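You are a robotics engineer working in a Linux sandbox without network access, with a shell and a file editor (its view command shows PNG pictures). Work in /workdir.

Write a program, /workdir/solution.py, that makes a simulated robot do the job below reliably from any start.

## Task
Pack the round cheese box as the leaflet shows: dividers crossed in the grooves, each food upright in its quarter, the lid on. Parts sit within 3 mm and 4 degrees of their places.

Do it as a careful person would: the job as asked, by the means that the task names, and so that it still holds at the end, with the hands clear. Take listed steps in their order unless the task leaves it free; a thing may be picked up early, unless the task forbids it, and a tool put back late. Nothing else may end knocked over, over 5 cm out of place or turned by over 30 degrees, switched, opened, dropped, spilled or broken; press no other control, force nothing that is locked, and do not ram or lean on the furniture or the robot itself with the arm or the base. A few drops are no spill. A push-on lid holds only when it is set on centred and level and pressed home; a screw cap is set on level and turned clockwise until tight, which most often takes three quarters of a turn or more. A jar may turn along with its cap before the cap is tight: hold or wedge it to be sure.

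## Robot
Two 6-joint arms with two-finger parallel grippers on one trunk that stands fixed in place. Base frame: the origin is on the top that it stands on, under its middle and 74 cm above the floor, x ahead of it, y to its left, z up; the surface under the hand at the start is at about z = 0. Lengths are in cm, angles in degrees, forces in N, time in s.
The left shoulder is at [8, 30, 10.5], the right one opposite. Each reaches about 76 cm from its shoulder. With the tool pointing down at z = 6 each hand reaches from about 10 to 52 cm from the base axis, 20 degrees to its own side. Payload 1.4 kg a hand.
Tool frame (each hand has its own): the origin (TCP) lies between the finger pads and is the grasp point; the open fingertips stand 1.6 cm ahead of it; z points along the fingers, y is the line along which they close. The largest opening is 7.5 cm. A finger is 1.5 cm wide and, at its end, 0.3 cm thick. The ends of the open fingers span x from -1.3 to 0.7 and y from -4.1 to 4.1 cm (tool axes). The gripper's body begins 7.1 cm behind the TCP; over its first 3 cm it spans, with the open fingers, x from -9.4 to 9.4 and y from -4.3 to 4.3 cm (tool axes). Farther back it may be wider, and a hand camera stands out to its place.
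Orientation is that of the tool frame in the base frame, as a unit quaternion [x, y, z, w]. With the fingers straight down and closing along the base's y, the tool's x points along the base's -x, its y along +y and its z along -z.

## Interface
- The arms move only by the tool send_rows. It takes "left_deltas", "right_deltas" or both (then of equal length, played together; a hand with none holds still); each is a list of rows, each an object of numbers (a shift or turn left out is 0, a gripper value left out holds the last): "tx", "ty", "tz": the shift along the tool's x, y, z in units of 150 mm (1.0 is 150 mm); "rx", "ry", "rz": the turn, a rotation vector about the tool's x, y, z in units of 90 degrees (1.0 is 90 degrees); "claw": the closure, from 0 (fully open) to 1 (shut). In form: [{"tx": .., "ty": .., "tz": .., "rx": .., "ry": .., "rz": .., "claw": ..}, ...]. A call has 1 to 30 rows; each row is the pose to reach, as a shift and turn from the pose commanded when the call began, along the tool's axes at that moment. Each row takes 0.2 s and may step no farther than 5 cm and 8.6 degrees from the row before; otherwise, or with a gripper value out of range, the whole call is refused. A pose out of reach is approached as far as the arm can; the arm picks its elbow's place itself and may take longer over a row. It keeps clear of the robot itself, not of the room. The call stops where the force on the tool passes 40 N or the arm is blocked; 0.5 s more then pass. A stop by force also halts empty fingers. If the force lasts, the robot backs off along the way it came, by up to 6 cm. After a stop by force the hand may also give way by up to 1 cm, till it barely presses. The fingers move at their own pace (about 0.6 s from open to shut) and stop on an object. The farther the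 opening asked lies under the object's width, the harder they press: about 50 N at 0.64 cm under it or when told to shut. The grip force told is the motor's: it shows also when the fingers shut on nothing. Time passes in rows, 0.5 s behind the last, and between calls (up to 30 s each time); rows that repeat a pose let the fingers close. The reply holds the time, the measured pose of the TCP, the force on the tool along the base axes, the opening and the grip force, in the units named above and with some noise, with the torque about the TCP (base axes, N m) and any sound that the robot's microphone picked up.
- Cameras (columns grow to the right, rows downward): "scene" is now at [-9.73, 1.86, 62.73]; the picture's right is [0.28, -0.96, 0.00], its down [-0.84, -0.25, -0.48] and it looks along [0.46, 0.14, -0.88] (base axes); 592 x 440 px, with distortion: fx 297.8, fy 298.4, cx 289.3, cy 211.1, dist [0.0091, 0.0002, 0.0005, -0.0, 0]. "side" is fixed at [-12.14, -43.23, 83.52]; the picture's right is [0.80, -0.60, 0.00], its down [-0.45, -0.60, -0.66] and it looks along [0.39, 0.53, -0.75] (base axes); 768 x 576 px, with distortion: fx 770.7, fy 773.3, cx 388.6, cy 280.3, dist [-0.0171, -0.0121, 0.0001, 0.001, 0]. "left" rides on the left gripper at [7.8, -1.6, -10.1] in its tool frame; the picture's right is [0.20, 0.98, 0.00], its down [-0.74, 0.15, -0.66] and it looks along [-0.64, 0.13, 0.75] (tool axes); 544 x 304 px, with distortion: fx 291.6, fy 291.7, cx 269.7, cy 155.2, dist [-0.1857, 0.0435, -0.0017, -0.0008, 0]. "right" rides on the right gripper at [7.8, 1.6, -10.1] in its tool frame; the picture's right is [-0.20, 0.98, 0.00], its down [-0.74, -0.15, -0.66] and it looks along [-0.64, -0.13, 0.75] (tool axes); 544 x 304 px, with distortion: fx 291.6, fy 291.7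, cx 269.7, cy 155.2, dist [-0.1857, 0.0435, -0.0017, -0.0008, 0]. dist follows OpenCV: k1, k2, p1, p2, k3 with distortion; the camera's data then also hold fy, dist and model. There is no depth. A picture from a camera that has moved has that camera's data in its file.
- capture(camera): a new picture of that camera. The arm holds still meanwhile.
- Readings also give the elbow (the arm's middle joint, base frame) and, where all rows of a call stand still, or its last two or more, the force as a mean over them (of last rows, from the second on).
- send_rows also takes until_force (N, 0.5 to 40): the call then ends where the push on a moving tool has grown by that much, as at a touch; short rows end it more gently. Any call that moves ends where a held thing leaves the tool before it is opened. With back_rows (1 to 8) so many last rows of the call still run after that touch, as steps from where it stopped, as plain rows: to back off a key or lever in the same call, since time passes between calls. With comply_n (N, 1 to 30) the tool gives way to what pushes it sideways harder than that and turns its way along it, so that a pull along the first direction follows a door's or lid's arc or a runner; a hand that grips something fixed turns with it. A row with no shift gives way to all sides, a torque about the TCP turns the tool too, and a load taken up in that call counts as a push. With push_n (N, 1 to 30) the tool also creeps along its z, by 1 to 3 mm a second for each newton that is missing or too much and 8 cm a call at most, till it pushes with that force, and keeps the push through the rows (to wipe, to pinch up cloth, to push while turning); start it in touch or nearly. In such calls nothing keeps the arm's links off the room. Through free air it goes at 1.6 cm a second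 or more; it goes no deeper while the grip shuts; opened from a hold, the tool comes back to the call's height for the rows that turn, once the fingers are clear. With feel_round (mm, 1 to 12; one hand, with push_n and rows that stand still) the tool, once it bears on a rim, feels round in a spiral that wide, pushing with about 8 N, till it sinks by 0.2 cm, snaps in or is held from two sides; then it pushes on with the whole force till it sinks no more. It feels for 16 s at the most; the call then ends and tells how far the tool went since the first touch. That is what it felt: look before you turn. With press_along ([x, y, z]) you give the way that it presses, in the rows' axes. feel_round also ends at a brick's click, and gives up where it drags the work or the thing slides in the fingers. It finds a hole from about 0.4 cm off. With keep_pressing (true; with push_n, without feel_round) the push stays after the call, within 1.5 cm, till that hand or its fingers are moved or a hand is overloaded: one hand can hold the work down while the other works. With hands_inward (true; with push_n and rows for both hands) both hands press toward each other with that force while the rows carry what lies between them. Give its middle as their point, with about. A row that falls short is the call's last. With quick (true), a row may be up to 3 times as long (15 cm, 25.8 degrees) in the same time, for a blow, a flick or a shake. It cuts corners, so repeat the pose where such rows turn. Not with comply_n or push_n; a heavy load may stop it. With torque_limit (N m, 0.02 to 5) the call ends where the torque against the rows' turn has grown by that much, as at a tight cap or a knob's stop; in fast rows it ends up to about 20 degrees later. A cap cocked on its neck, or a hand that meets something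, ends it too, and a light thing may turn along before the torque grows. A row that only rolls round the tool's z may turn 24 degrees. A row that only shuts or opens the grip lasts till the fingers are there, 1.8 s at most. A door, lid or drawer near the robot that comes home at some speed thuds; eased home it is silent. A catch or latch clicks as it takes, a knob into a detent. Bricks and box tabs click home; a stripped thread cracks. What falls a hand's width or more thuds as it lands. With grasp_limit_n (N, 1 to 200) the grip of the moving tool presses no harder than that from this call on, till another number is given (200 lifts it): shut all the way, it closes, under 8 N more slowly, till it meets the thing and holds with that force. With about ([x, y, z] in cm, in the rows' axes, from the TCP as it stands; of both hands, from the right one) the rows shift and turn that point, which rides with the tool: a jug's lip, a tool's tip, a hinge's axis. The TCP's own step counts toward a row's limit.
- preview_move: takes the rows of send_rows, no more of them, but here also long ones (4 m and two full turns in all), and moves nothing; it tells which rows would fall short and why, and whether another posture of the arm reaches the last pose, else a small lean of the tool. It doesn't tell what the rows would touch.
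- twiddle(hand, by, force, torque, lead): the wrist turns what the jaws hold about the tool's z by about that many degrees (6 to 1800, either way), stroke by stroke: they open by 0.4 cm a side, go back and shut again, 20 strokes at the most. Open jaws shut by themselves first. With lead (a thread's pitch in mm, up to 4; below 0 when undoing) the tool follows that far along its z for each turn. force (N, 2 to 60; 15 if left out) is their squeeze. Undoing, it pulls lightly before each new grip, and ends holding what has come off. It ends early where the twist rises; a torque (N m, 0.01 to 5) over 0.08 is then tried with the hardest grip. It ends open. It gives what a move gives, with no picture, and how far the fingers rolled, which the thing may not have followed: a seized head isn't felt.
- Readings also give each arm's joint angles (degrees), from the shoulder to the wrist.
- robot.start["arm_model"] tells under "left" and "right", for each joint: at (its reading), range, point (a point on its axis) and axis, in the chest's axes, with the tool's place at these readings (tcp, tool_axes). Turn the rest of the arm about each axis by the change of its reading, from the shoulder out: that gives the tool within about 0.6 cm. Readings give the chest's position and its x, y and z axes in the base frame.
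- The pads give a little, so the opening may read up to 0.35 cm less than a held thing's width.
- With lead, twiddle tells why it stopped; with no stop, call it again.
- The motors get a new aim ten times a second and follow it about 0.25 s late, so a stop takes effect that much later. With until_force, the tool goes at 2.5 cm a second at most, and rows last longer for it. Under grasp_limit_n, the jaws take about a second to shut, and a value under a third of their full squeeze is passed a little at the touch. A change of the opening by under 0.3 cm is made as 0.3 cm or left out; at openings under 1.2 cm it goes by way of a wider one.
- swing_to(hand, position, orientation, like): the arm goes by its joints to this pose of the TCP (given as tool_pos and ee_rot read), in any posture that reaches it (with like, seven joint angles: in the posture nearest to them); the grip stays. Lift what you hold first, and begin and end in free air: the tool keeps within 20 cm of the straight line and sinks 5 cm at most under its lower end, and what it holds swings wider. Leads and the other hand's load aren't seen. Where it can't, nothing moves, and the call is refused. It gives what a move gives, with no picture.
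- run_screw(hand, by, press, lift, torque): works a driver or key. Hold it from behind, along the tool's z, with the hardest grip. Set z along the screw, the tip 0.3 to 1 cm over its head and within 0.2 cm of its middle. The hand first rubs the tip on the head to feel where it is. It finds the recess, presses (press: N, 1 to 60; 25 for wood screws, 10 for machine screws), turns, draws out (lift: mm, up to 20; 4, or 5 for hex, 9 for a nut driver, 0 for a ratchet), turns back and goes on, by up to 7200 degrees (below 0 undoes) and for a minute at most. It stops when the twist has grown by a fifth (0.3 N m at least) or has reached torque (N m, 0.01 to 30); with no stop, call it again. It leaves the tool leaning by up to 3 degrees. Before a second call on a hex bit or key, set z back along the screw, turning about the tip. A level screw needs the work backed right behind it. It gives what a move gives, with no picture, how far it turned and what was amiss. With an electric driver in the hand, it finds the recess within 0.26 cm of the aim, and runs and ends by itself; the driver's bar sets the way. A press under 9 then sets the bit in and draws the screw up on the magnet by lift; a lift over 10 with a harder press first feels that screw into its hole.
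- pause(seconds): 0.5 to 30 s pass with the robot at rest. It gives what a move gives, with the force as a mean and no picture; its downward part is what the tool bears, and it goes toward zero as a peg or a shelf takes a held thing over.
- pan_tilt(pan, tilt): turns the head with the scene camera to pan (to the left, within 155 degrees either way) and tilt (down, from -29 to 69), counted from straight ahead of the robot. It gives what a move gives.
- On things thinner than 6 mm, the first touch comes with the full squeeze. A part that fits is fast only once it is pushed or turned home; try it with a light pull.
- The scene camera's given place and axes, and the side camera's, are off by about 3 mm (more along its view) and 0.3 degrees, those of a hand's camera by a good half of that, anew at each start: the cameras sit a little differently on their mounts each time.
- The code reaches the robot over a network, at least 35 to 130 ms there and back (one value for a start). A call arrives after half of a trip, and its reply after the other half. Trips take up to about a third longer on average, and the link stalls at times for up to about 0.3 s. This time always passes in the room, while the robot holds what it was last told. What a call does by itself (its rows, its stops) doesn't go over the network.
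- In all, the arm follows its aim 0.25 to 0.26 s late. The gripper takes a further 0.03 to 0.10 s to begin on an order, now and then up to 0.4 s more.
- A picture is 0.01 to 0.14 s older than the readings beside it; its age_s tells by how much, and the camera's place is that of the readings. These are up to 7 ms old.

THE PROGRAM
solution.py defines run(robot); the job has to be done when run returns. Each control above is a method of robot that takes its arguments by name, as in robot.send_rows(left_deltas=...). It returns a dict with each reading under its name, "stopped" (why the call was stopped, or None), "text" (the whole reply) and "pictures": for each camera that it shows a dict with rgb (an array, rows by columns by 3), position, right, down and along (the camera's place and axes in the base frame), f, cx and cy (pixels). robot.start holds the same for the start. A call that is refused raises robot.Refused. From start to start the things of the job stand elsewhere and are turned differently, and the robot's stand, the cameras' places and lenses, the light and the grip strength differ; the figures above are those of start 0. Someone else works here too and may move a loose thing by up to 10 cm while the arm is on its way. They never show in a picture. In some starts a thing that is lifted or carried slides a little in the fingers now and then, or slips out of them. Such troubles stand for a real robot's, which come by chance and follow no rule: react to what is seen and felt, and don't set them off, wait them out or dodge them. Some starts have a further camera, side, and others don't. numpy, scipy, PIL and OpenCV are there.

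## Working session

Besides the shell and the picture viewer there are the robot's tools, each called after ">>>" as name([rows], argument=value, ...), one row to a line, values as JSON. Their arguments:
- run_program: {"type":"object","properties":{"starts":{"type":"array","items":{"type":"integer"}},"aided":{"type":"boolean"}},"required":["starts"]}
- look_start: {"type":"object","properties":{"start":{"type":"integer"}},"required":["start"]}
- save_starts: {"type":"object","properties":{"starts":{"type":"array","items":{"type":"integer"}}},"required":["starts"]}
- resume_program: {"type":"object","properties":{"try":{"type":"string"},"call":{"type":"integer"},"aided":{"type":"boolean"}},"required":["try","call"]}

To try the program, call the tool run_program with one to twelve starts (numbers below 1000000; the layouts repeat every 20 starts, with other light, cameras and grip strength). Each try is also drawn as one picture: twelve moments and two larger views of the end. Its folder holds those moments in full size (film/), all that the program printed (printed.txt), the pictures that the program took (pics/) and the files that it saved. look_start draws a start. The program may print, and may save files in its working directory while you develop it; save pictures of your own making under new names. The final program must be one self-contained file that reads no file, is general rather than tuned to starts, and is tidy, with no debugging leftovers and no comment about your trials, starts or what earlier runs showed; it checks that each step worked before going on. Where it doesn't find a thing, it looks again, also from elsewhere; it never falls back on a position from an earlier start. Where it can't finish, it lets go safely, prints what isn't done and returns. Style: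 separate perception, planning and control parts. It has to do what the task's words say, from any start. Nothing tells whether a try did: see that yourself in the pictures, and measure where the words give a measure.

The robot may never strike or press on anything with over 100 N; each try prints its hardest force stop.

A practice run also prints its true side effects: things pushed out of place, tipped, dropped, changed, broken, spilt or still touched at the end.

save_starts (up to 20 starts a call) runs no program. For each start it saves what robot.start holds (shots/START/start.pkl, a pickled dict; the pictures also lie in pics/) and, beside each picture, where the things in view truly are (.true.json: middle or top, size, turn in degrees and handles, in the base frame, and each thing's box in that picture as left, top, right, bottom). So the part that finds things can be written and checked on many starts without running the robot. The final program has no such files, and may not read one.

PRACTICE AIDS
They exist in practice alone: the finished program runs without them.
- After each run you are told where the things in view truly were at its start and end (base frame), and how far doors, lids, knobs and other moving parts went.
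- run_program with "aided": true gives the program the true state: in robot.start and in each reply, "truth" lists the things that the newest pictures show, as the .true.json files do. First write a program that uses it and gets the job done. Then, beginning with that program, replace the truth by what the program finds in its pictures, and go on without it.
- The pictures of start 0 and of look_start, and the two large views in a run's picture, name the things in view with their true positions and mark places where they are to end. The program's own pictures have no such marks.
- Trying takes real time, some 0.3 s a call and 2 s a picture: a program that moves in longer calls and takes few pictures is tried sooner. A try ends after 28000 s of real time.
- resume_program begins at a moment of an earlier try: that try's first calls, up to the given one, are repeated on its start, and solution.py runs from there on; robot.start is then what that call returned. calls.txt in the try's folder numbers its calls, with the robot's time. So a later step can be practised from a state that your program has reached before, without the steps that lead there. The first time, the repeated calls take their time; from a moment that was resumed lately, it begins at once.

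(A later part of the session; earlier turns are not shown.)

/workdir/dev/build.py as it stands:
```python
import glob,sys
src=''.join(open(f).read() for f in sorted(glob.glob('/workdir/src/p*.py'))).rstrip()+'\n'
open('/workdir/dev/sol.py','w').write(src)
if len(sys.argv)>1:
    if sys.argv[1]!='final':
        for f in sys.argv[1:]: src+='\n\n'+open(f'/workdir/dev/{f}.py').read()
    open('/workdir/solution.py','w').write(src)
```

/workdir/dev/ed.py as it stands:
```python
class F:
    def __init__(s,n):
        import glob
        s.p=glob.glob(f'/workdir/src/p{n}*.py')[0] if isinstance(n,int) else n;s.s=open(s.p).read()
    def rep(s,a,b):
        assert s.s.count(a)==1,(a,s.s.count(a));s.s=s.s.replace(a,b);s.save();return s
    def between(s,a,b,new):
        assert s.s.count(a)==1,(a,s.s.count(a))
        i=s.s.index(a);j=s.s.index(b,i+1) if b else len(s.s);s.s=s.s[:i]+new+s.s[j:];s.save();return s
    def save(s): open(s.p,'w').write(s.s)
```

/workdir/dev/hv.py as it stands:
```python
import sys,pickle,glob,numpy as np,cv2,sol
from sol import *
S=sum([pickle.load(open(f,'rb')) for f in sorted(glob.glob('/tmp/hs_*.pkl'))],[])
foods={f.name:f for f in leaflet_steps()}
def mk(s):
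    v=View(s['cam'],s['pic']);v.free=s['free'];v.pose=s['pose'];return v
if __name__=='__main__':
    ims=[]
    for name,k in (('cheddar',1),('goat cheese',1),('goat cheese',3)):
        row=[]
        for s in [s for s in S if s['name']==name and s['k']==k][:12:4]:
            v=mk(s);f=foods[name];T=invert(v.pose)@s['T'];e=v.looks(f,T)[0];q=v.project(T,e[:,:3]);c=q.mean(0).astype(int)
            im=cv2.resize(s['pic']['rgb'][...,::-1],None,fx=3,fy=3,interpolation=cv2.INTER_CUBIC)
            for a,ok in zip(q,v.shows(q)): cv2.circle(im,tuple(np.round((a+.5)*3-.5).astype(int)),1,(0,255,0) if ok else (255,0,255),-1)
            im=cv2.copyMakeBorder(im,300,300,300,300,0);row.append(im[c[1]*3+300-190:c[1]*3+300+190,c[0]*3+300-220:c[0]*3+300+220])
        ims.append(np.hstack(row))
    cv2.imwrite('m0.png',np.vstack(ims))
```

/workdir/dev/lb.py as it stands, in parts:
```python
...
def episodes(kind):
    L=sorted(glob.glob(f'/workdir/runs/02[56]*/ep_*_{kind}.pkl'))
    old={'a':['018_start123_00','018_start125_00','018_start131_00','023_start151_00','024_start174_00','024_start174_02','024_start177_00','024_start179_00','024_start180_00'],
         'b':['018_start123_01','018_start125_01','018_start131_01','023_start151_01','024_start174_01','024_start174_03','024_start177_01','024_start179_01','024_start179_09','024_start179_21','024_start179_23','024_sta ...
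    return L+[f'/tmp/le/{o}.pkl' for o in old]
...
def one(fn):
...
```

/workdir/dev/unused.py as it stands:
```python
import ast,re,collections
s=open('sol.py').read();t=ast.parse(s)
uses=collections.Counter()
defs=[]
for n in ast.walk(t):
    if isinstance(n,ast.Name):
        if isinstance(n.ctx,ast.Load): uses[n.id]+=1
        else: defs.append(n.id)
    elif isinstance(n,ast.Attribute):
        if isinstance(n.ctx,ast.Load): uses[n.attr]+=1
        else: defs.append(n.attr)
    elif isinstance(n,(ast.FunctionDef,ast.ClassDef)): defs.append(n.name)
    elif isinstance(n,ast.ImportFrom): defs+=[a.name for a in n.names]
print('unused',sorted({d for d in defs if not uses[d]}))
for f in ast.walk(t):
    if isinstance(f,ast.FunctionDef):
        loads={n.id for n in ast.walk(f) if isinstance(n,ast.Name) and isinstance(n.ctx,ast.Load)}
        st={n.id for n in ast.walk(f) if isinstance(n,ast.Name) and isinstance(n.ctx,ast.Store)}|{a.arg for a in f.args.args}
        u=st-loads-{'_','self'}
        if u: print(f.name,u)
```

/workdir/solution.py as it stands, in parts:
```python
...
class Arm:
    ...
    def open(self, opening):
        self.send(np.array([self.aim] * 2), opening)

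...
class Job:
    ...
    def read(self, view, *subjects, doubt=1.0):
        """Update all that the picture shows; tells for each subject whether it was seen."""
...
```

```bash
cd /workdir/dev; python hf.py "{'cheddar':[(2.25,3.78,(.3,.52)),(2.26,3.8,(.33,.55))]}"; head -30 lb.py; head -20 hb.py
```

```text
cheddar (2.25, 3.78, (0.3, 0.52))
   held     26 [ 0.03  0.01  0.07 -0.3   0.8 ] [0.05 0.06 0.05]
   let go   16 [ 0.02 -0.    0.   -0.    0.91] [0.06 0.05 0.01]
   inspect  168 [ 0.04 -0.02  0.   -0.    0.91] [0.06 0.06 0.  ]
cheddar (2.26, 3.8, (0.33, 0.55))
   held     26 [ 0.04  0.01  0.05 -0.26  0.79] [0.05 0.06 0.04]
   let go   16 [ 0.01  0.    0.   -0.    0.92] [0.06 0.05 0.01]
   inspect  168 [ 0.03 -0.02  0.   -0.    0.88] [0.06 0.05 0.  ]
"bench of locate: python lb.py a|b [filter]"
import le,glob,sol,numpy as np,sys,time,re
from multiprocessing import Pool
from sol import *
def episodes(kind):
    L=sorted(glob.glob(f'/workdir/runs/02[56]*/ep_*_{kind}.pkl'))
    old={'a':['018_start123_00','018_start125_00','018_start131_00','023_start151_00','024_start174_00','024_start174_02','024_start177_00','024_start179_00','024_start180_00'],
         'b':['018_start123_01','018_start125_01','018_start131_01','023_start151_01','024_start174_01','024_start174_03','024_start177_01','024_start179_01','024_start179_09','024_start179_21','024_start179_23','024_start179_25','024_start180_01']+['024_start179_%02d'%k for k in (3,5,7,11,13,15,17,19)]}[kind]
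    return L+[f'/tmp/le/{o}.pkl' for o in old]
def short(fn): return re.sub(r'.*/(\d+)_start(\d+)(/ep)?_(\w+).pkl',r'\2_\4',fn)
def one(fn):
    J,vs,p,spots,t=le.load(fn);B,V=J.belief,J.vision;t0=time.process_time()
    if len(vs)>1:
        m=B.middle(p);spots=V.spots(p);spots=spots[np.linalg.norm((spots-m)[:,:2],axis=1)<6]
    else: spots=V.spots(p)
    V.mistaken=[];T=V.locate(vs,p,spots);r=T is not None and V.adopt(vs[-1],p,T)
    T0=T;e=B.middle(p)-t['centre'];ti=tilt_of(B.place(p));tt=t['tilt']
    dt=abs(ti-tt) if p.name=='jar' else abs(min(ti,180-ti)-min(tt,180-tt))
    if 60<tt<120 and 60<ti<120: dt=max(dt,abs(wrap(heading(B.place(p)[:3,2])-t['yaw']-90,180)) if abs(tt-90)<3 else 0)
    ok=r and (np.linalg.norm(e)<2.5 if len(vs)==1 else np.linalg.norm(e)<1.2 and dt<11)
    T=B.place(p);sc=V.agreement(vs,p,T,np.eye(4)[None],.04)[0]
    return ok,'%-16s %-5s true %s yaw%4.0f tilt%3d  %s'%(short(fn),'' if ok else 'BAD',t['centre'],t['yaw'],tt,'err %s tilt %.0f axis %.0f'%(np.round(e,1),ti,heading(B.place(p)[:3,2])) if r else 'DENIED' if T0 is not None else 'NOT FOUND')+' score %.2f %.1fs'%(sc,time.process_time()-t0)
if __name__=='__main__':
    L=[f for f in episodes(sys.argv[1]) if len(sys.argv)<3 or sys.argv[2]=='all' or re.search(sys.argv[2],short(f))]
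    R=Pool(2).map(one,L,1)
    for ok,s in R:
        if not ok or len(sys.argv)>2: print(s)
    print(sum(r[0] for r in R),'of',len(R))
import le,glob,sol,numpy as np,time,sys
from sol import *
from multiprocessing import Pool
def take(fn):
    J,(v,),p,_,t=le.load(fn);B=J.belief;t0=time.process_time()
    try: J.check_room(v,B.middle(p))
    except Setback as e: return fn[8:-4],p.name,str(e)
    return time.process_time()-t0
def cal(fn):
    J,(v,),p,_,t=le.load(fn);B=J.belief;V=J.vision
    r=V.find_grooves(v,J.box,0 if J.calibrated else 45)
    seen={}
    ob=Vision.observe
    def o2(s,view,th,*a): seen[th.name[:3]+th.name[-1]]=r=ob(s,view,th,*a);return r
    Vision.observe=o2;J.read(v,J.box);Vision.observe=ob
    tb=[x for x in t if x['name']=='round cheese box'][0]
    return '%s %s %s yaw err %.1f roll %.1f ok %d fail %s'%(fn[12:-4],v.camera[0],r,heading(B.place(J.box)[:,0])-tb['yaw'],B.value((v.camera,'offset'),None)[5],sum(s is True for s in seen.values()),[k for k,s in seen.items() if s is False])
P=Pool(2)
R=P.map(take,sorted(glob.glob('/tmp/hk/take*')))
print([r for r in R if not isinstance(r,float)],len(R),max(r for r in R if isinstance(r,float)))
```

```bash
cd /workdir/dev; python - <<'E'
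from ed import F
f=F(1)
f.rep('2.3, 3.8, (0.3, 0.6),','2.26, 3.8, (0.33, 0.55),')
f.rep('2.1, 3.6, (0.2, 0.3),','2.1, 3.6, (0.2, 0.27),')
E
python build.py; cat le.py | head -30; export OMP_NUM_THREADS=1; time python lb.py a; time python lb.py b; python hb.py | tail -3
```

```text
"dump every Vision.locate call of runs as an episode: python le.py RUN..."
import pickle,sys,copy,os,numpy as np,sol
class Stop(BaseException): pass
TN={'cheddar':'waxed cheddar truckle','crackers':'cracker stack','goat cheese':'herb goat cheese','jar':'fig chutney jar','lid':'round box lid'}
def dump(run):
    log=pickle.load(open(f'/workdir/runs/{run}/log.pkl','rb'))
    src=open(f'/workdir/runs/{run}/solution.py').read();code=src.split('# ---------------- dev harness')[0]
    ns={'_L':lambda *a:0,'_sn':lambda t:t.name,'_v':lambda *a:'','_Dev':type('D',(),{'log':log})};exec(code,ns)
    if "open('log.pkl','wb'))" in src: exec(src.split("open('log.pkl','wb'))")[1],ns)
    class R:
        start=log[0][2];i=0
        class Refused(Exception): pass
        def __getattr__(s,n):
            if n.startswith('__'): raise AttributeError
            def g(**k):
                if R.i+1>=len(log): raise Stop
                R.i+=1
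                if log[R.i][0]!=n: print('diverged',R.i);raise Stop
                return log[R.i][2]
            return g
    ns['print']=lambda *a:0
    V=ns['Vision'];f=V.locate;v0=V.view;cnt=[0]
    def view(s,c,p):
        v=v0(s,c,p);v.rgb=p['rgb'];return v
    V.view=view
    def g(s,views,part,spots,*a):
        truth=None
        for n,k,o in log[R.i::-1]:
            for x in o.get('truth') or []:
                if truth is None and (x['name']==TN.get(part.name)): truth=x
179_cheddar_a    BAD   true [19.6, 2.1, 2.3] yaw -92 tilt  0  err [-1.2  0.4  2.3] tilt 4 axis -150 score 1.65 1.9s
175_cheddar_a    BAD   true [33.3, -18.8, 2.6] yaw 131 tilt 91  err [-1.2  1.   2. ] tilt 90 axis 32 score 1.59 2.0s
176_cheddar_a    BAD   true [23.9, -20.2, 2.3] yaw-123 tilt  0  err [-1.4  1.1  2.6] tilt 83 axis -126 score 1.65 1.9s
48 of 51
154_cheddar_b    BAD   true [21.1, -15.6, 3.1] yaw -97 tilt 49  DENIED score 1.20 4.0s
172_cheddar_b    BAD   true [12.7, -1.7, 2.6] yaw-169 tilt 91  err [ 0.4 -0.  -0.3] tilt 0 axis 153 score 1.58 4.3s
179_03           BAD   true [31.9, 3.6, 2.5] yaw -65 tilt 91  NOT FOUND score 0.73 4.4s
179_05           BAD   true [31.9, 3.6, 2.5] yaw -65 tilt 91  NOT FOUND score 0.78 4.3s
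179_15           BAD   true [31.9, 3.6, 2.5] yaw -65 tilt 91  NOT FOUND score 0.74 4.3s
179_17           BAD   true [31.9, 3.6, 2.5] yaw -65 tilt 91  NOT FOUND score 0.91 4.4s
179_19           BAD   true [31.9, 3.6, 2.5] yaw -65 tilt 91  err [ 0.   0.2 -0.3] tilt 0 axis 72 score 1.09 4.7s
56 of 63
024_start180_008 r True yaw err -0.5 roll 0.7 ok 1 fail []
024_start180_017 l True yaw err -0.4 roll -0.5 ok 6 fail []
024_start181_008 r True yaw err -1.4 roll -1.8 ok 1 fail []
real	0m53.454s
user	1m42.136s
sys	0m2.580s

real	2m24.210s
user	4m43.278s
sys	0m0.428s
```

```bash
cd /workdir/dev; export OMP_NUM_THREADS=1; cp sol.py /tmp/sol_new.py; cat ../src_v62/p*.py > sol.py; python lb.py a; python lb.py b; cp /tmp/sol_new.py sol.py; python hb.py | head -1
```

```text
175_cheddar_a    BAD   true [33.3, -18.8, 2.6] yaw 131 tilt 91  err [-1.2  1.   2. ] tilt 88 axis 24 score 1.59 2.2s
176_cheddar_a    BAD   true [23.9, -20.2, 2.3] yaw-123 tilt  0  err [-1.2  1.   2.5] tilt 3 axis -107 score 1.65 1.9s
49 of 51
179_03           BAD   true [31.9, 3.6, 2.5] yaw -65 tilt 91  NOT FOUND score 0.75 4.6s
179_05           BAD   true [31.9, 3.6, 2.5] yaw -65 tilt 91  NOT FOUND score 0.78 4.8s
179_15           BAD   true [31.9, 3.6, 2.5] yaw -65 tilt 91  NOT FOUND score 0.75 4.8s
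179_17           BAD   true [31.9, 3.6, 2.5] yaw -65 tilt 91  NOT FOUND score 0.91 4.5s
179_19           BAD   true [31.9, 3.6, 2.5] yaw -65 tilt 91  err [ 0.1  0.2 -0.4] tilt 0 axis 104 score 1.08 4.8s
58 of 63
[('take_024_start176_054', 'divider with its notch down', 'the jar has been moved'), ('take_024_start176_177', 'goat cheese', 'the jar has been moved'), ('take_024_start177_086', 'cheddar', 'the jar has been moved'), ('take_024_start177_113', 'crackers', 'the jar has been moved'), ('take_024_start177_140', 'goat cheese', 'the jar has been moved'), ('take_024_start179_084', 'cheddar', 'the crackers has been moved')] 143 2.625859383
```

```bash
cd /workdir/dev; export OMP_NUM_THREADS=1; cat > lc.py <<'E'
import lb,le,sys,numpy as np,re,sol
from multiprocessing import Pool
ld=le.load
def job(a):
    fn,seed,par=a
    def load(fn):
        r=ld(fn);r[0].vision.random=np.random.default_rng(seed);vars(r[2]).update(zip(('radius','height','fillets'),par));return r
    le.load=load
    return lb.one(fn)
L=[f for f in lb.episodes('b') if 'cheddar' in f]
for par in eval(sys.argv[1]):
    R=Pool(2).map(job,[(f,s,par) for f in L for s in range(4)],1)
    print(par,sum(r[0] for r in R),len(R),[r[1][:3] for r in R if not r[0]])
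E
python lc.py "[(2.28,3.72,(.28,.28)),(2.26,3.8,(.33,.55)),(2.26,3.75,(.25,.48))]"
```

```text
(2.28, 3.72, (0.28, 0.28)) 44 44 []
(2.26, 3.8, (0.33, 0.55)) 40 44 ['154', '154', '172', '172']
(2.26, 3.75, (0.25, 0.48)) 42 44 ['172', '172']
```

```bash
cd /workdir/dev; export OMP_NUM_THREADS=1; python hf.py "{'cheddar':[(2.25,3.72,(.25,.45)),(2.25,3.7,(.25,.38)),(2.24,3.7,(.28,.32))]}"; python lc.py "[(2.25,3.72,(.25,.45)),(2.25,3.7,(.25,.38)),(2.24,3.7,(.28,.32))]"
```

```text
cheddar (2.25, 3.72, (0.25, 0.45))
   held     26 [ 0.03  0.01  0.09 -0.36  0.8 ] [0.05 0.06 0.04]
   let go   16 [ 0.05  0.    0.   -0.    0.89] [0.07 0.05 0.01]
   inspect  168 [ 0.06 -0.02  0.   -0.    0.91] [0.05 0.06 0.  ]
cheddar (2.25, 3.7, (0.25, 0.38))
   held     26 [ 0.04  0.02  0.08 -0.37  0.84] [0.05 0.06 0.04]
   let go   16 [ 0.02  0.03  0.   -0.    0.91] [0.07 0.05 0.01]
   inspect  168 [ 0.04 -0.02  0.   -0.    0.9 ] [0.06 0.05 0.  ]
cheddar (2.24, 3.7, (0.28, 0.32))
   held     26 [ 0.02  0.01  0.07 -0.42  0.83] [0.05 0.06 0.04]
   let go   16 [-0.01  0.03  0.   -0.    0.9 ] [0.07 0.05 0.01]
   inspect  168 [ 0.01 -0.02  0.   -0.    0.9 ] [0.05 0.06 0.  ]
(2.25, 3.72, (0.25, 0.45)) 43 44 ['172']
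(2.25, 3.7, (0.25, 0.38)) 44 44 []
(2.24, 3.7, (0.28, 0.32)) 43 44 ['154']
```

```bash
cd /workdir/dev; export OMP_NUM_THREADS=1; cp ../src_v62b/p1_models.py ../src/; python - <<'E'
from ed import F
f=F(1)
f.rep('2.28, 3.72, 0.28,','2.25, 3.7, 0.32,')
f.rep('2.155, 4.05, 0.05,','2.15, 4.08, 0.08,')
f.rep('2.1, 3.5, 0.15,','2.1, 3.58, 0.23,')
f.rep('2.09, 4.27, 0.05,','2.1, 4.3, 0.05,')
E
python build.py; sed -i "s/'fillets'/'fillet'/" hf.py lc.py; python hf.py "{'cheddar':[(2.25,3.7,.32)],'goat cheese':[(2.1,3.58,.23)]}"; python lc.py "[(2.25,3.7,.32)]"; python lb.py a; python lb.py b
```

```text
cheddar (2.25, 3.7, 0.32)
   held     26 [ 0.02  0.02  0.06 -0.36  0.82] [0.05 0.06 0.04]
   let go   16 [-0.01  0.03  0.   -0.01  0.94] [0.07 0.05 0.01]
   inspect  168 [ 0.01 -0.02 -0.   -0.    0.88] [0.06 0.05 0.  ]
goat cheese (2.1, 3.58, 0.23)
   held     26 [ 0.01  0.01  0.04 -0.29  0.79] [0.04 0.05 0.03]
   let go   14 [ 0.04  0.   -0.01  0.01  0.68] [0.05 0.04 0.01]
   inspect  84 [-0.03  0.01 -0.01  0.01  0.75] [0.05 0.05 0.  ]
(2.25, 3.7, 0.32) 43 44 ['172']
167_crackers_a   BAD   true [22.0, 12.4, 2.5] yaw -38 tilt 90  err [-1.2 -0.4  2.2] tilt 89 axis 52 score 1.54 2.1s
50 of 51
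179_03           BAD   true [31.9, 3.6, 2.5] yaw -65 tilt 91  NOT FOUND score 0.73 4.4s
179_05           BAD   true [31.9, 3.6, 2.5] yaw -65 tilt 91  NOT FOUND score 0.78 4.5s
179_15           BAD   true [31.9, 3.6, 2.5] yaw -65 tilt 91  NOT FOUND score 0.74 4.6s
179_17           BAD   true [31.9, 3.6, 2.5] yaw -65 tilt 91  NOT FOUND score 0.91 4.6s
179_19           BAD   true [31.9, 3.6, 2.5] yaw -65 tilt 91  err [-0.   0.2 -0.3] tilt 0 axis 72 score 1.05 4.8s
58 of 63
```

```bash
cd /workdir/dev; python - <<'E'
from ed import F
F(5).rep('(0.7, 0.8, 1.0)','(0.6, 0.8, 1.0)')
E
cat so.py; python so.py 012 018 024 028 | tail -50
```

```text
import re,glob,sys
for f in sorted(glob.glob('/workdir/runs/*/dev.txt')):
    L=open(f).read().split('\n')
    if any('SABOTAGE' in l for l in L) or 'sabotage' in open(f.replace('dev.txt','solution.py')).read().lower(): continue
    for i,l in enumerate(L):
        if 'SETBACK' in l and ('left the tool' in l or 'slipped' in l):
            ctx=[x.strip()[2:30] for x in L[:i] if re.match(r'\s*> (take|carry|pass_on|place_)',x)][-1]
            row=[x for x in L[:i] if ' rows' in x][-1]
            loc=[x for x in L[i:] if 'LOCATE' in x and 'False' not in x][:2]
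            print(f.split('/')[3],ctx,'|',re.search(r'(\d+) rows',row)[1],re.search(r'row \d+',l) and re.search(r'row \d+',l)[0],'z',re.search(r'rd \[\S+ \S+ (\S+)\]',row)[1],'|',loc and loc[-1].strip()[7:][:120])
011_start25 place_food goat [0.00 0.00 0 | 8 row 8 z 11.77 | []
012_start42 place_fitting lid [0.00 0.00 | 30 row 6 z 13.99 | []
012_start43 place_food jar [0.00 0.00 0. | 8 row 7 z 10.22 | []
018_start123 take jar right [-0.95 0.00 4 | 10 row 9 z 12.50 | jar [35.62 -14.20 2.52][0.60 -0.80 -0.01] est [24.52 6.04 2.54] tilt90.3 err [0.07 0.14 0.02] tilt90
018_start125 take cheddar right [-1.08 0. | 10 row 8 z 12.11 | cheddar [24.32 -20.82 2.26][-0.00 -0.00 1.00] est [31.34 -3.63 2.32] tilt0.1 err [0.02 0.02 -0.03] tilt0
023_start151 take jar right [-0.95 0.00 4 | 10 row 9 z 12.97 | jar [29.59 -5.81 2.54][0.00 -0.00 1.00] est [22.77 3.50 2.51] tilt0.2 err [0.04 0.16 -0.05] tilt0
024_start174 take crackers left [0.39 0.0 | 10 row 9 z 12.34 | crackers [21.00 -5.75 2.43][0.00 -0.00 1.00] est [21.33 -4.57 2.46] tilt0.1 err [-0.01 0.12 -0.06] tilt0
024_start174 take lid left [-0.55 0.00 3. | 10 row 6 z 9.22 | lid [27.33 39.74 2.57][0.01 -0.00 1.00] est [-24.60 -3.29 2.56] tilt0.3 err [0.03 -0.38 0.20] tilt0
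024_start179 take goat left [-0.95 0.00 3 | 10 row 9 z 12.08 | goat [38.62 14.85 2.94][0.75 0.38 -0.55] est [13.60 14.61 2.98] tilt123.1 err [-11.60 5.83 0.46] tilt91
024_start180 take jar right [-0.95 0.00 4 | 10 row 8 z 12.15 | jar [28.15 -7.52 2.54][0.00 0.00 1.00] est [19.46 -10.35 2.52] tilt0.1 err [0.20 0.09 -0.06] tilt0
028_start186 take cheddar right [-0.80 0. | 10 row 10 z 11.92 | cheddar [23.69 -21.87 2.28][-0.00 -0.07 1.00] 1.65
028_start186 take lid left [-0.55 0.00 3. | 10 row 9 z 12.22 | lid [32.65 35.18 2.56][-0.00 -0.00 1.00] 1.51
028_start189 take goat right [-0.80 0.00  | 10 row 8 z 10.84 | goat [32.15 -21.54 2.25][0.01 0.01 1.00] 1.49
028_start189 take lid left [-0.55 0.00 3. | 10 row 7 z 9.83 | lid [33.80 34.82 2.62][0.01 -0.00 1.00] 1.49
028_start193 take goat right [-0.92 0.00  | 10 row 8 z 10.36 | goat [16.57 -10.30 2.53][-1.00 -0.01 -0.02] 1.44
```

```bash
cd /workdir/src; cat p0_geometry.py; sed -n 1,150p p1_models.py
```

```text
"""Pack the round cheese box: two crossed dividers, four foods, then the lid.

The file has these parts:
  geometry    poses and rotations
  models      the shapes of the arms and of the things
  perception  edge fits in the pictures, fused into one belief about things and arm errors
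  planning    grips, viewpoints and routes that are in reach and clear of everything
  control     moving one arm and its fingers
  job         the steps of the leaflet, each checked, and recovery from setbacks

Lengths are in cm, angles in degrees, forces in N. Poses are 4 x 4 matrices, or stacks of them.
"""
from collections import namedtuple
from contextlib import contextmanager, suppress
from copy import copy
from itertools import product

import cv2
import numpy as np
from scipy.spatial.transform import Rotation

HANDS = ("left", "right")


class Setback(Exception):
    """A step did not work out; the job looks around again and retries."""


class NoRoute(Setback):
    """A move was not begun, since something is in the way."""


# ======================================================================================
# Geometry
# ======================================================================================

X, Y, Z = np.eye(3)


def unit(v):
    return v / (np.linalg.norm(v, axis=-1, keepdims=True) + 1e-12)


def dot(a, b):
    return (a * b).sum(-1)


def wrap(angle, period=360):
    return (angle + period / 2) % period - period / 2


def heading(v):
    return np.degrees(np.arctan2(v[..., 1], v[..., 0]))


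def level(angle):
    """The level unit vector with this heading."""
    a = np.radians(angle)
    return np.stack([np.cos(a), np.sin(a), np.zeros_like(a)], -1)


def rotation(vector):
    vector = np.asarray(vector, float)
    matrices = Rotation.from_rotvec(vector.reshape(-1, 3), degrees=True).as_matrix()
    return matrices.reshape(vector.shape[:-1] + (3, 3))


def about(axis, angle):
    return rotation(np.multiply.outer(angle, axis))


def pose(R=np.eye(3), p=(0, 0, 0)):
    R, p = np.asarray(R, float), np.asarray(p, float)
    T = np.zeros(np.broadcast_shapes(R.shape[:-2], p.shape[:-1]) + (4, 4))
    T[..., :3, :3], T[..., :3, 3], T[..., 3, 3] = R, p, 1
    return T


def invert(T):
    R = np.swapaxes(T[..., :3, :3], -1, -2)
    return pose(R, -dot(R, T[..., None, :3, 3]))


def apply(T, points):
    return points @ np.swapaxes(T[..., :3, :3], -1, -2) + T[..., None, :3, 3]


def twist(x):
    """The pose given by a shift and a rotation vector."""
    return pose(rotation(x[..., 3:]), x[..., :3])


def untwist(T):
    turn = Rotation.from_matrix(T[..., :3, :3].reshape(-1, 3, 3)).as_rotvec(degrees=True)
    return np.concatenate([T[..., :3, 3], turn.reshape(T.shape[:-2] + (3,))], -1)


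def raised(T, height):
    return pose(p=np.multiply.outer(height, Z)) @ T


def tilt_of(T):
    return np.degrees(np.arccos(np.clip(T[2, 2], -1, 1)))


def grid(*axes):
    """All combinations of the values, as one array per axis."""
    return [a.ravel() for a in np.meshgrid(*axes, indexing="ij")]


FINGERS_DOWN = np.diag([-1.0, 1.0, -1.0])


def tool_pose(p, yaw, pitch, roll=0.0):
    """The hand's camera looks towards yaw; a positive pitch points the fingers that way too."""
    return pose(about(Z, yaw) @ about(-Y, pitch) @ about(X, roll) @ FINGERS_DOWN, p)


def tool_angles(T):
    R = T[..., :3, :3] @ FINGERS_DOWN
    return (heading(R[..., 0]), np.degrees(np.arcsin(R[..., 2, 0])),
            np.degrees(np.arctan2(R[..., 2, 1], R[..., 2, 2])))


def read_tool(reply, hand):
    return pose(Rotation.from_quat(reply[hand + "_ee_rot"]).as_matrix(), reply[hand + "_tool_pos"])


def read_camera(picture):
    axes = np.array([picture["right"], picture["down"], picture["along"]]).T
    return pose(Rotation.from_matrix(axes).as_matrix(), picture["position"])


# ======================================================================================
# Models: the arms
# ======================================================================================

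MAX_OPENING = 7.5
NO_POINTS = np.zeros((0, 3))
TIP = 1.6 * Z
# Cross sections of a finger in the tool frame: z, x of its back, x of its front, thickness.
FINGER = np.array([(1.6, 0.6, -0.5, 0.3), (-0.9, 0.75, -3.1, 0.8), (-3.0, 0.85, -5.8, 1.6),
                   (-5.5, 0.85, -9.0, 2.3), (-9.0, 0.85, -9.0, 2.3)])
PALM = np.array([(x, y, z) for x in (0.7, -3, -6, -9.5) for y in (-3.7, 0, 3.7) for z in (-7, -9.5)])


def ball_gap(centres, radii, other_centres, other_radii):
    gaps = np.linalg.norm(centres[..., :, None, :] - other_centres[..., None, :, :], axis=-1)
    return (gaps - radii[:, None] - other_radii).min((-1, -2))


def finger_section(z):
    return (np.interp(z, FINGER[::-1, 0], FINGER[::-1, k]) for k in (1, 2, 3))


def finger_corners(z, opening):
    """Corners of both fingers' cross sections at the heights z, indexed [finger, height, corner]."""
    back, front, thick = finger_section(z)
    return np.array([[(x, side * (opening / 2 + y), z) for x in (back, front) for y in (0 * z, thick)]
                     for side in (-1, 1)]).transpose(0, 3, 1, 2)


def finger_edges(opening):
    return finger_corners(np.r_[np.arange(1.6, -4, -0.25), -4.5, -5.5], opening).reshape(-1, 3)


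def finger_distance(points, opening):
    """Signed distance from the fingers, of points in the tool frame."""
    x, y, z = np.moveaxis(points, -1, 0)
    back, front, thick = finger_section(z)
    out = np.abs(y) - opening / 2
    return np.maximum.reduce([x - back, 0.7 * (front - x), -out, out - thick, z - TIP[2]])


class Linkage:
    """Closed-form kinematics of one arm: a turning base, three pitch joints, a side and a roll joint."""

    MIN_BEND, MAX_SIDE = 22, 68  # these keep it away from its singular postures
    UPPER_ARM = slice(0, 6)  # of the chain of links

    def __init__(self, start, hand):
        model, used = start["arm_model"][hand], [0, 1, 3, 4, 5, 6]
        points = np.array(model["point"])[used] + start["chest position"]
        axes = np.array(model["axis"])[used]
        tool = pose(np.array(model["tool_axes"]).T, np.add(model["tcp"], start["chest position"]))
        wrist = points[5] + axes[5] * dot(points[4] - points[5], axes[5])
        self.wrist = apply(invert(tool), wrist[None])[0]
        self.base = points[0] * (1, 1, 0)
        self.shoulder = np.linalg.norm((points[1] - points[0])[:2]), points[1, 2]
        self.lengths = np.linalg.norm(np.diff([*points[1:4], wrist], axis=0), axis=1)
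        self.limits = np.array(model["range"])[used]
        self.limits[1:4] += (self.solve(tool)[0] - np.array(model["at"])[used])[1:4, None]
        self.limits[0] = -120, 120
        self.limits[2, 0] = self.MIN_BEND
        self.limits[4] = -self.MAX_SIDE, self.MAX_SIDE
        self.mount = invert(read_tool(start, hand)) @ read_camera(start["pictures"][hand])

    def solve(self, T):
        """Joint angles, a point on each joint's axis, and the axes, for the tool pose T."""
        upper, fore, short = self.lengths
        wrist = T[..., :3, :3] @ self.wrist + T[..., :3, 3]
        out = unit((wrist - self.base) * (1, 1, 0))
        across, fingers = np.cross(Z, out), T[..., :3, 2]
        down = unit(fingers - across * dot(fingers, across)[..., None])
        side_axis = np.cross(down, across)
        shoulder = self.base + out * self.shoulder[0] + Z * self.shoulder[1]
        knuckle = wrist - short * down
        span = np.linalg.norm(knuckle - shoulder, axis=-1)
        bend = np.arccos(np.clip((span ** 2 - upper ** 2 - fore ** 2) / (2 * upper * fore), -1, 1))
        lean = (np.arctan2(dot(knuckle - shoulder, out), (knuckle - shoulder)[..., 2])
                - np.arctan2(fore * np.sin(bend), upper + fore * np.cos(bend)))
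        elbow = shoulder + upper * (out * np.sin(lean)[..., None] + Z * np.cos(lean)[..., None])
        dip = np.pi - np.arctan2(dot(down, out), -down[..., 2])
        angles = np.stack([np.arctan2(out[..., 1], out[..., 0]), lean, bend, dip - lean - bend,
                           np.arcsin(dot(fingers, across)),
                           np.arctan2(dot(side_axis, T[..., :3, 1]), -dot(side_axis, T[..., :3, 0]))], -1)
        points = np.stack(np.broadcast_arrays(self.base, shoulder, elbow, knuckle, wrist, wrist), -2)
        axes = np.stack(np.broadcast_arrays(Z, across, across, across, side_axis, fingers), -2)
        return np.degrees(angles), points, axes

    def slack(self, T):
        """Degrees left to the nearest joint limit; negative when T is out of reach."""
        angles = self.solve(T)[0]
        return np.minimum(angles - self.limits[:, 0], self.limits[:, 1] - angles).min(-1)

    def turned(self, T, angles):
        """The tool pose T after each joint has turned by its angle."""
        _, points, axes = self.solve(T)
        for joint in range(5, -1, -1):
            R = rotation(axes[..., joint, :] * angles[..., joint, None])
            T = pose(R, points[..., joint, :] - dot(R, points[..., None, joint, :])) @ T
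        return T

    def gravity(self, T):
        """Rough torque (N m) of the arm's weight about each joint."""
        _, points, axes = self.solve(T)
        _, shoulder, elbow, knuckle = np.moveaxis(points, -2, 0)[:4]
        hand = T[..., :3, :3] @ (self.wrist + 4.6 * Z) + T[..., :3, 3]
        loads = [((shoulder + elbow) / 2, 0.8, 1), (elbow, 0.5, 1), ((elbow + knuckle) / 2, 0.6, 2),
                 (knuckle, 0.4, 2), (hand, 0.9, 5)]
        return sum(dot(axes, np.cross(centre[..., None, :] - points, -0.0981 * mass * Z)) * (np.arange(6) <= joint)
                   for centre, mass, joint in loads)

    def links(self, T):
        """Centres and radii of a chain of balls that covers the arm up to its wrist and the motor beside that."""
        _, points, axes = self.solve(T)
        chain = [(points[..., 0, :] + 6 * Z, 5.5)]
        for a, b, count, radius in ((1, 2, 5, 4.8), (2, 3, 5, 4.5), (3, 4, 2, 4.0)):
            chain += [(points[..., a, :] + (points[..., b, :] - points[..., a, :]) * k / count, radius)
                      for k in range(count)]
        chain += [(points[..., 4, :] + out * axes[..., 4, :], 4.0) for out in (0, 7)]
        return np.stack([c for c, _ in chain], -2), np.array([r for _, r in chain])

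    def housing(self, T):
        """Balls that cover the hand's motor, its camera and its palm."""
        camera = self.mount[:3, 3]
        centres = np.vstack([self.wrist + 5.5 * Z, camera * (0.4, 0.5, 1.1), camera, PALM])
        return apply(T, centres), np.r_[3.5, 2.0, 2.3, np.full(len(PALM), 0.8)]

    def self_gap(self, T):
        """From the hand to its own shoulder and upper arm; the robot won't go where this is negative."""
        (centres, radii), (hand, sizes) = self.links(T), self.housing(T)
        return ball_gap(hand, sizes + 0.4 * (sizes > 1), centres[..., self.UPPER_ARM, :], radii[self.UPPER_ARM])

    def balls(self, T, fingers=NO_POINTS):
        """The links and the housing, and these points on the fingers."""
        centres, radii = zip(self.links(T), self.housing(T), (apply(T, fingers), np.zeros(len(fingers))))
        return np.concatenate(centres, -2), np.concatenate(radii)


# ======================================================================================
# Models: the things
# ======================================================================================
# A thing's frame has its origin under its middle, z up. Colours are "tones": the logarithms of
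# brightness, of red over green and of green over blue, less those of the wooden table.
# An edge is a row of: point, tangent, a direction across it, and the way the tone changes in
# that direction (zero if it may change in any way).
# A patch is a row of: point, tone, tolerance.

ANY, BRIGHTER, GREENER, YELLOWER = np.array([(0, 0, 0), (1, 0, 0), (-0.45, -0.89, 0), (0.5, 0.4, 0.77)])
WOOD = (0.0, 0.0, 0.0, 0.4, 0.06, 0.09)
TRAY_FLOOR = 0.4
```

```bash
cd /workdir/dev; python build.py final; python unused.py; awk 'length>120' ../solution.py | wc -l; python -c "import ast;ast.parse(open('/workdir/solution.py').read())"; rm -rf ../src_v63; cp -r ../src ../src_v63
```

```text
unused ['_', '__init__']
edges {'eye'}
patches {'eye'}
looks {'up'}
edges {'eye'}
patches {'eye'}
lookalikes {'T'}
patches {'eye'}
0
```

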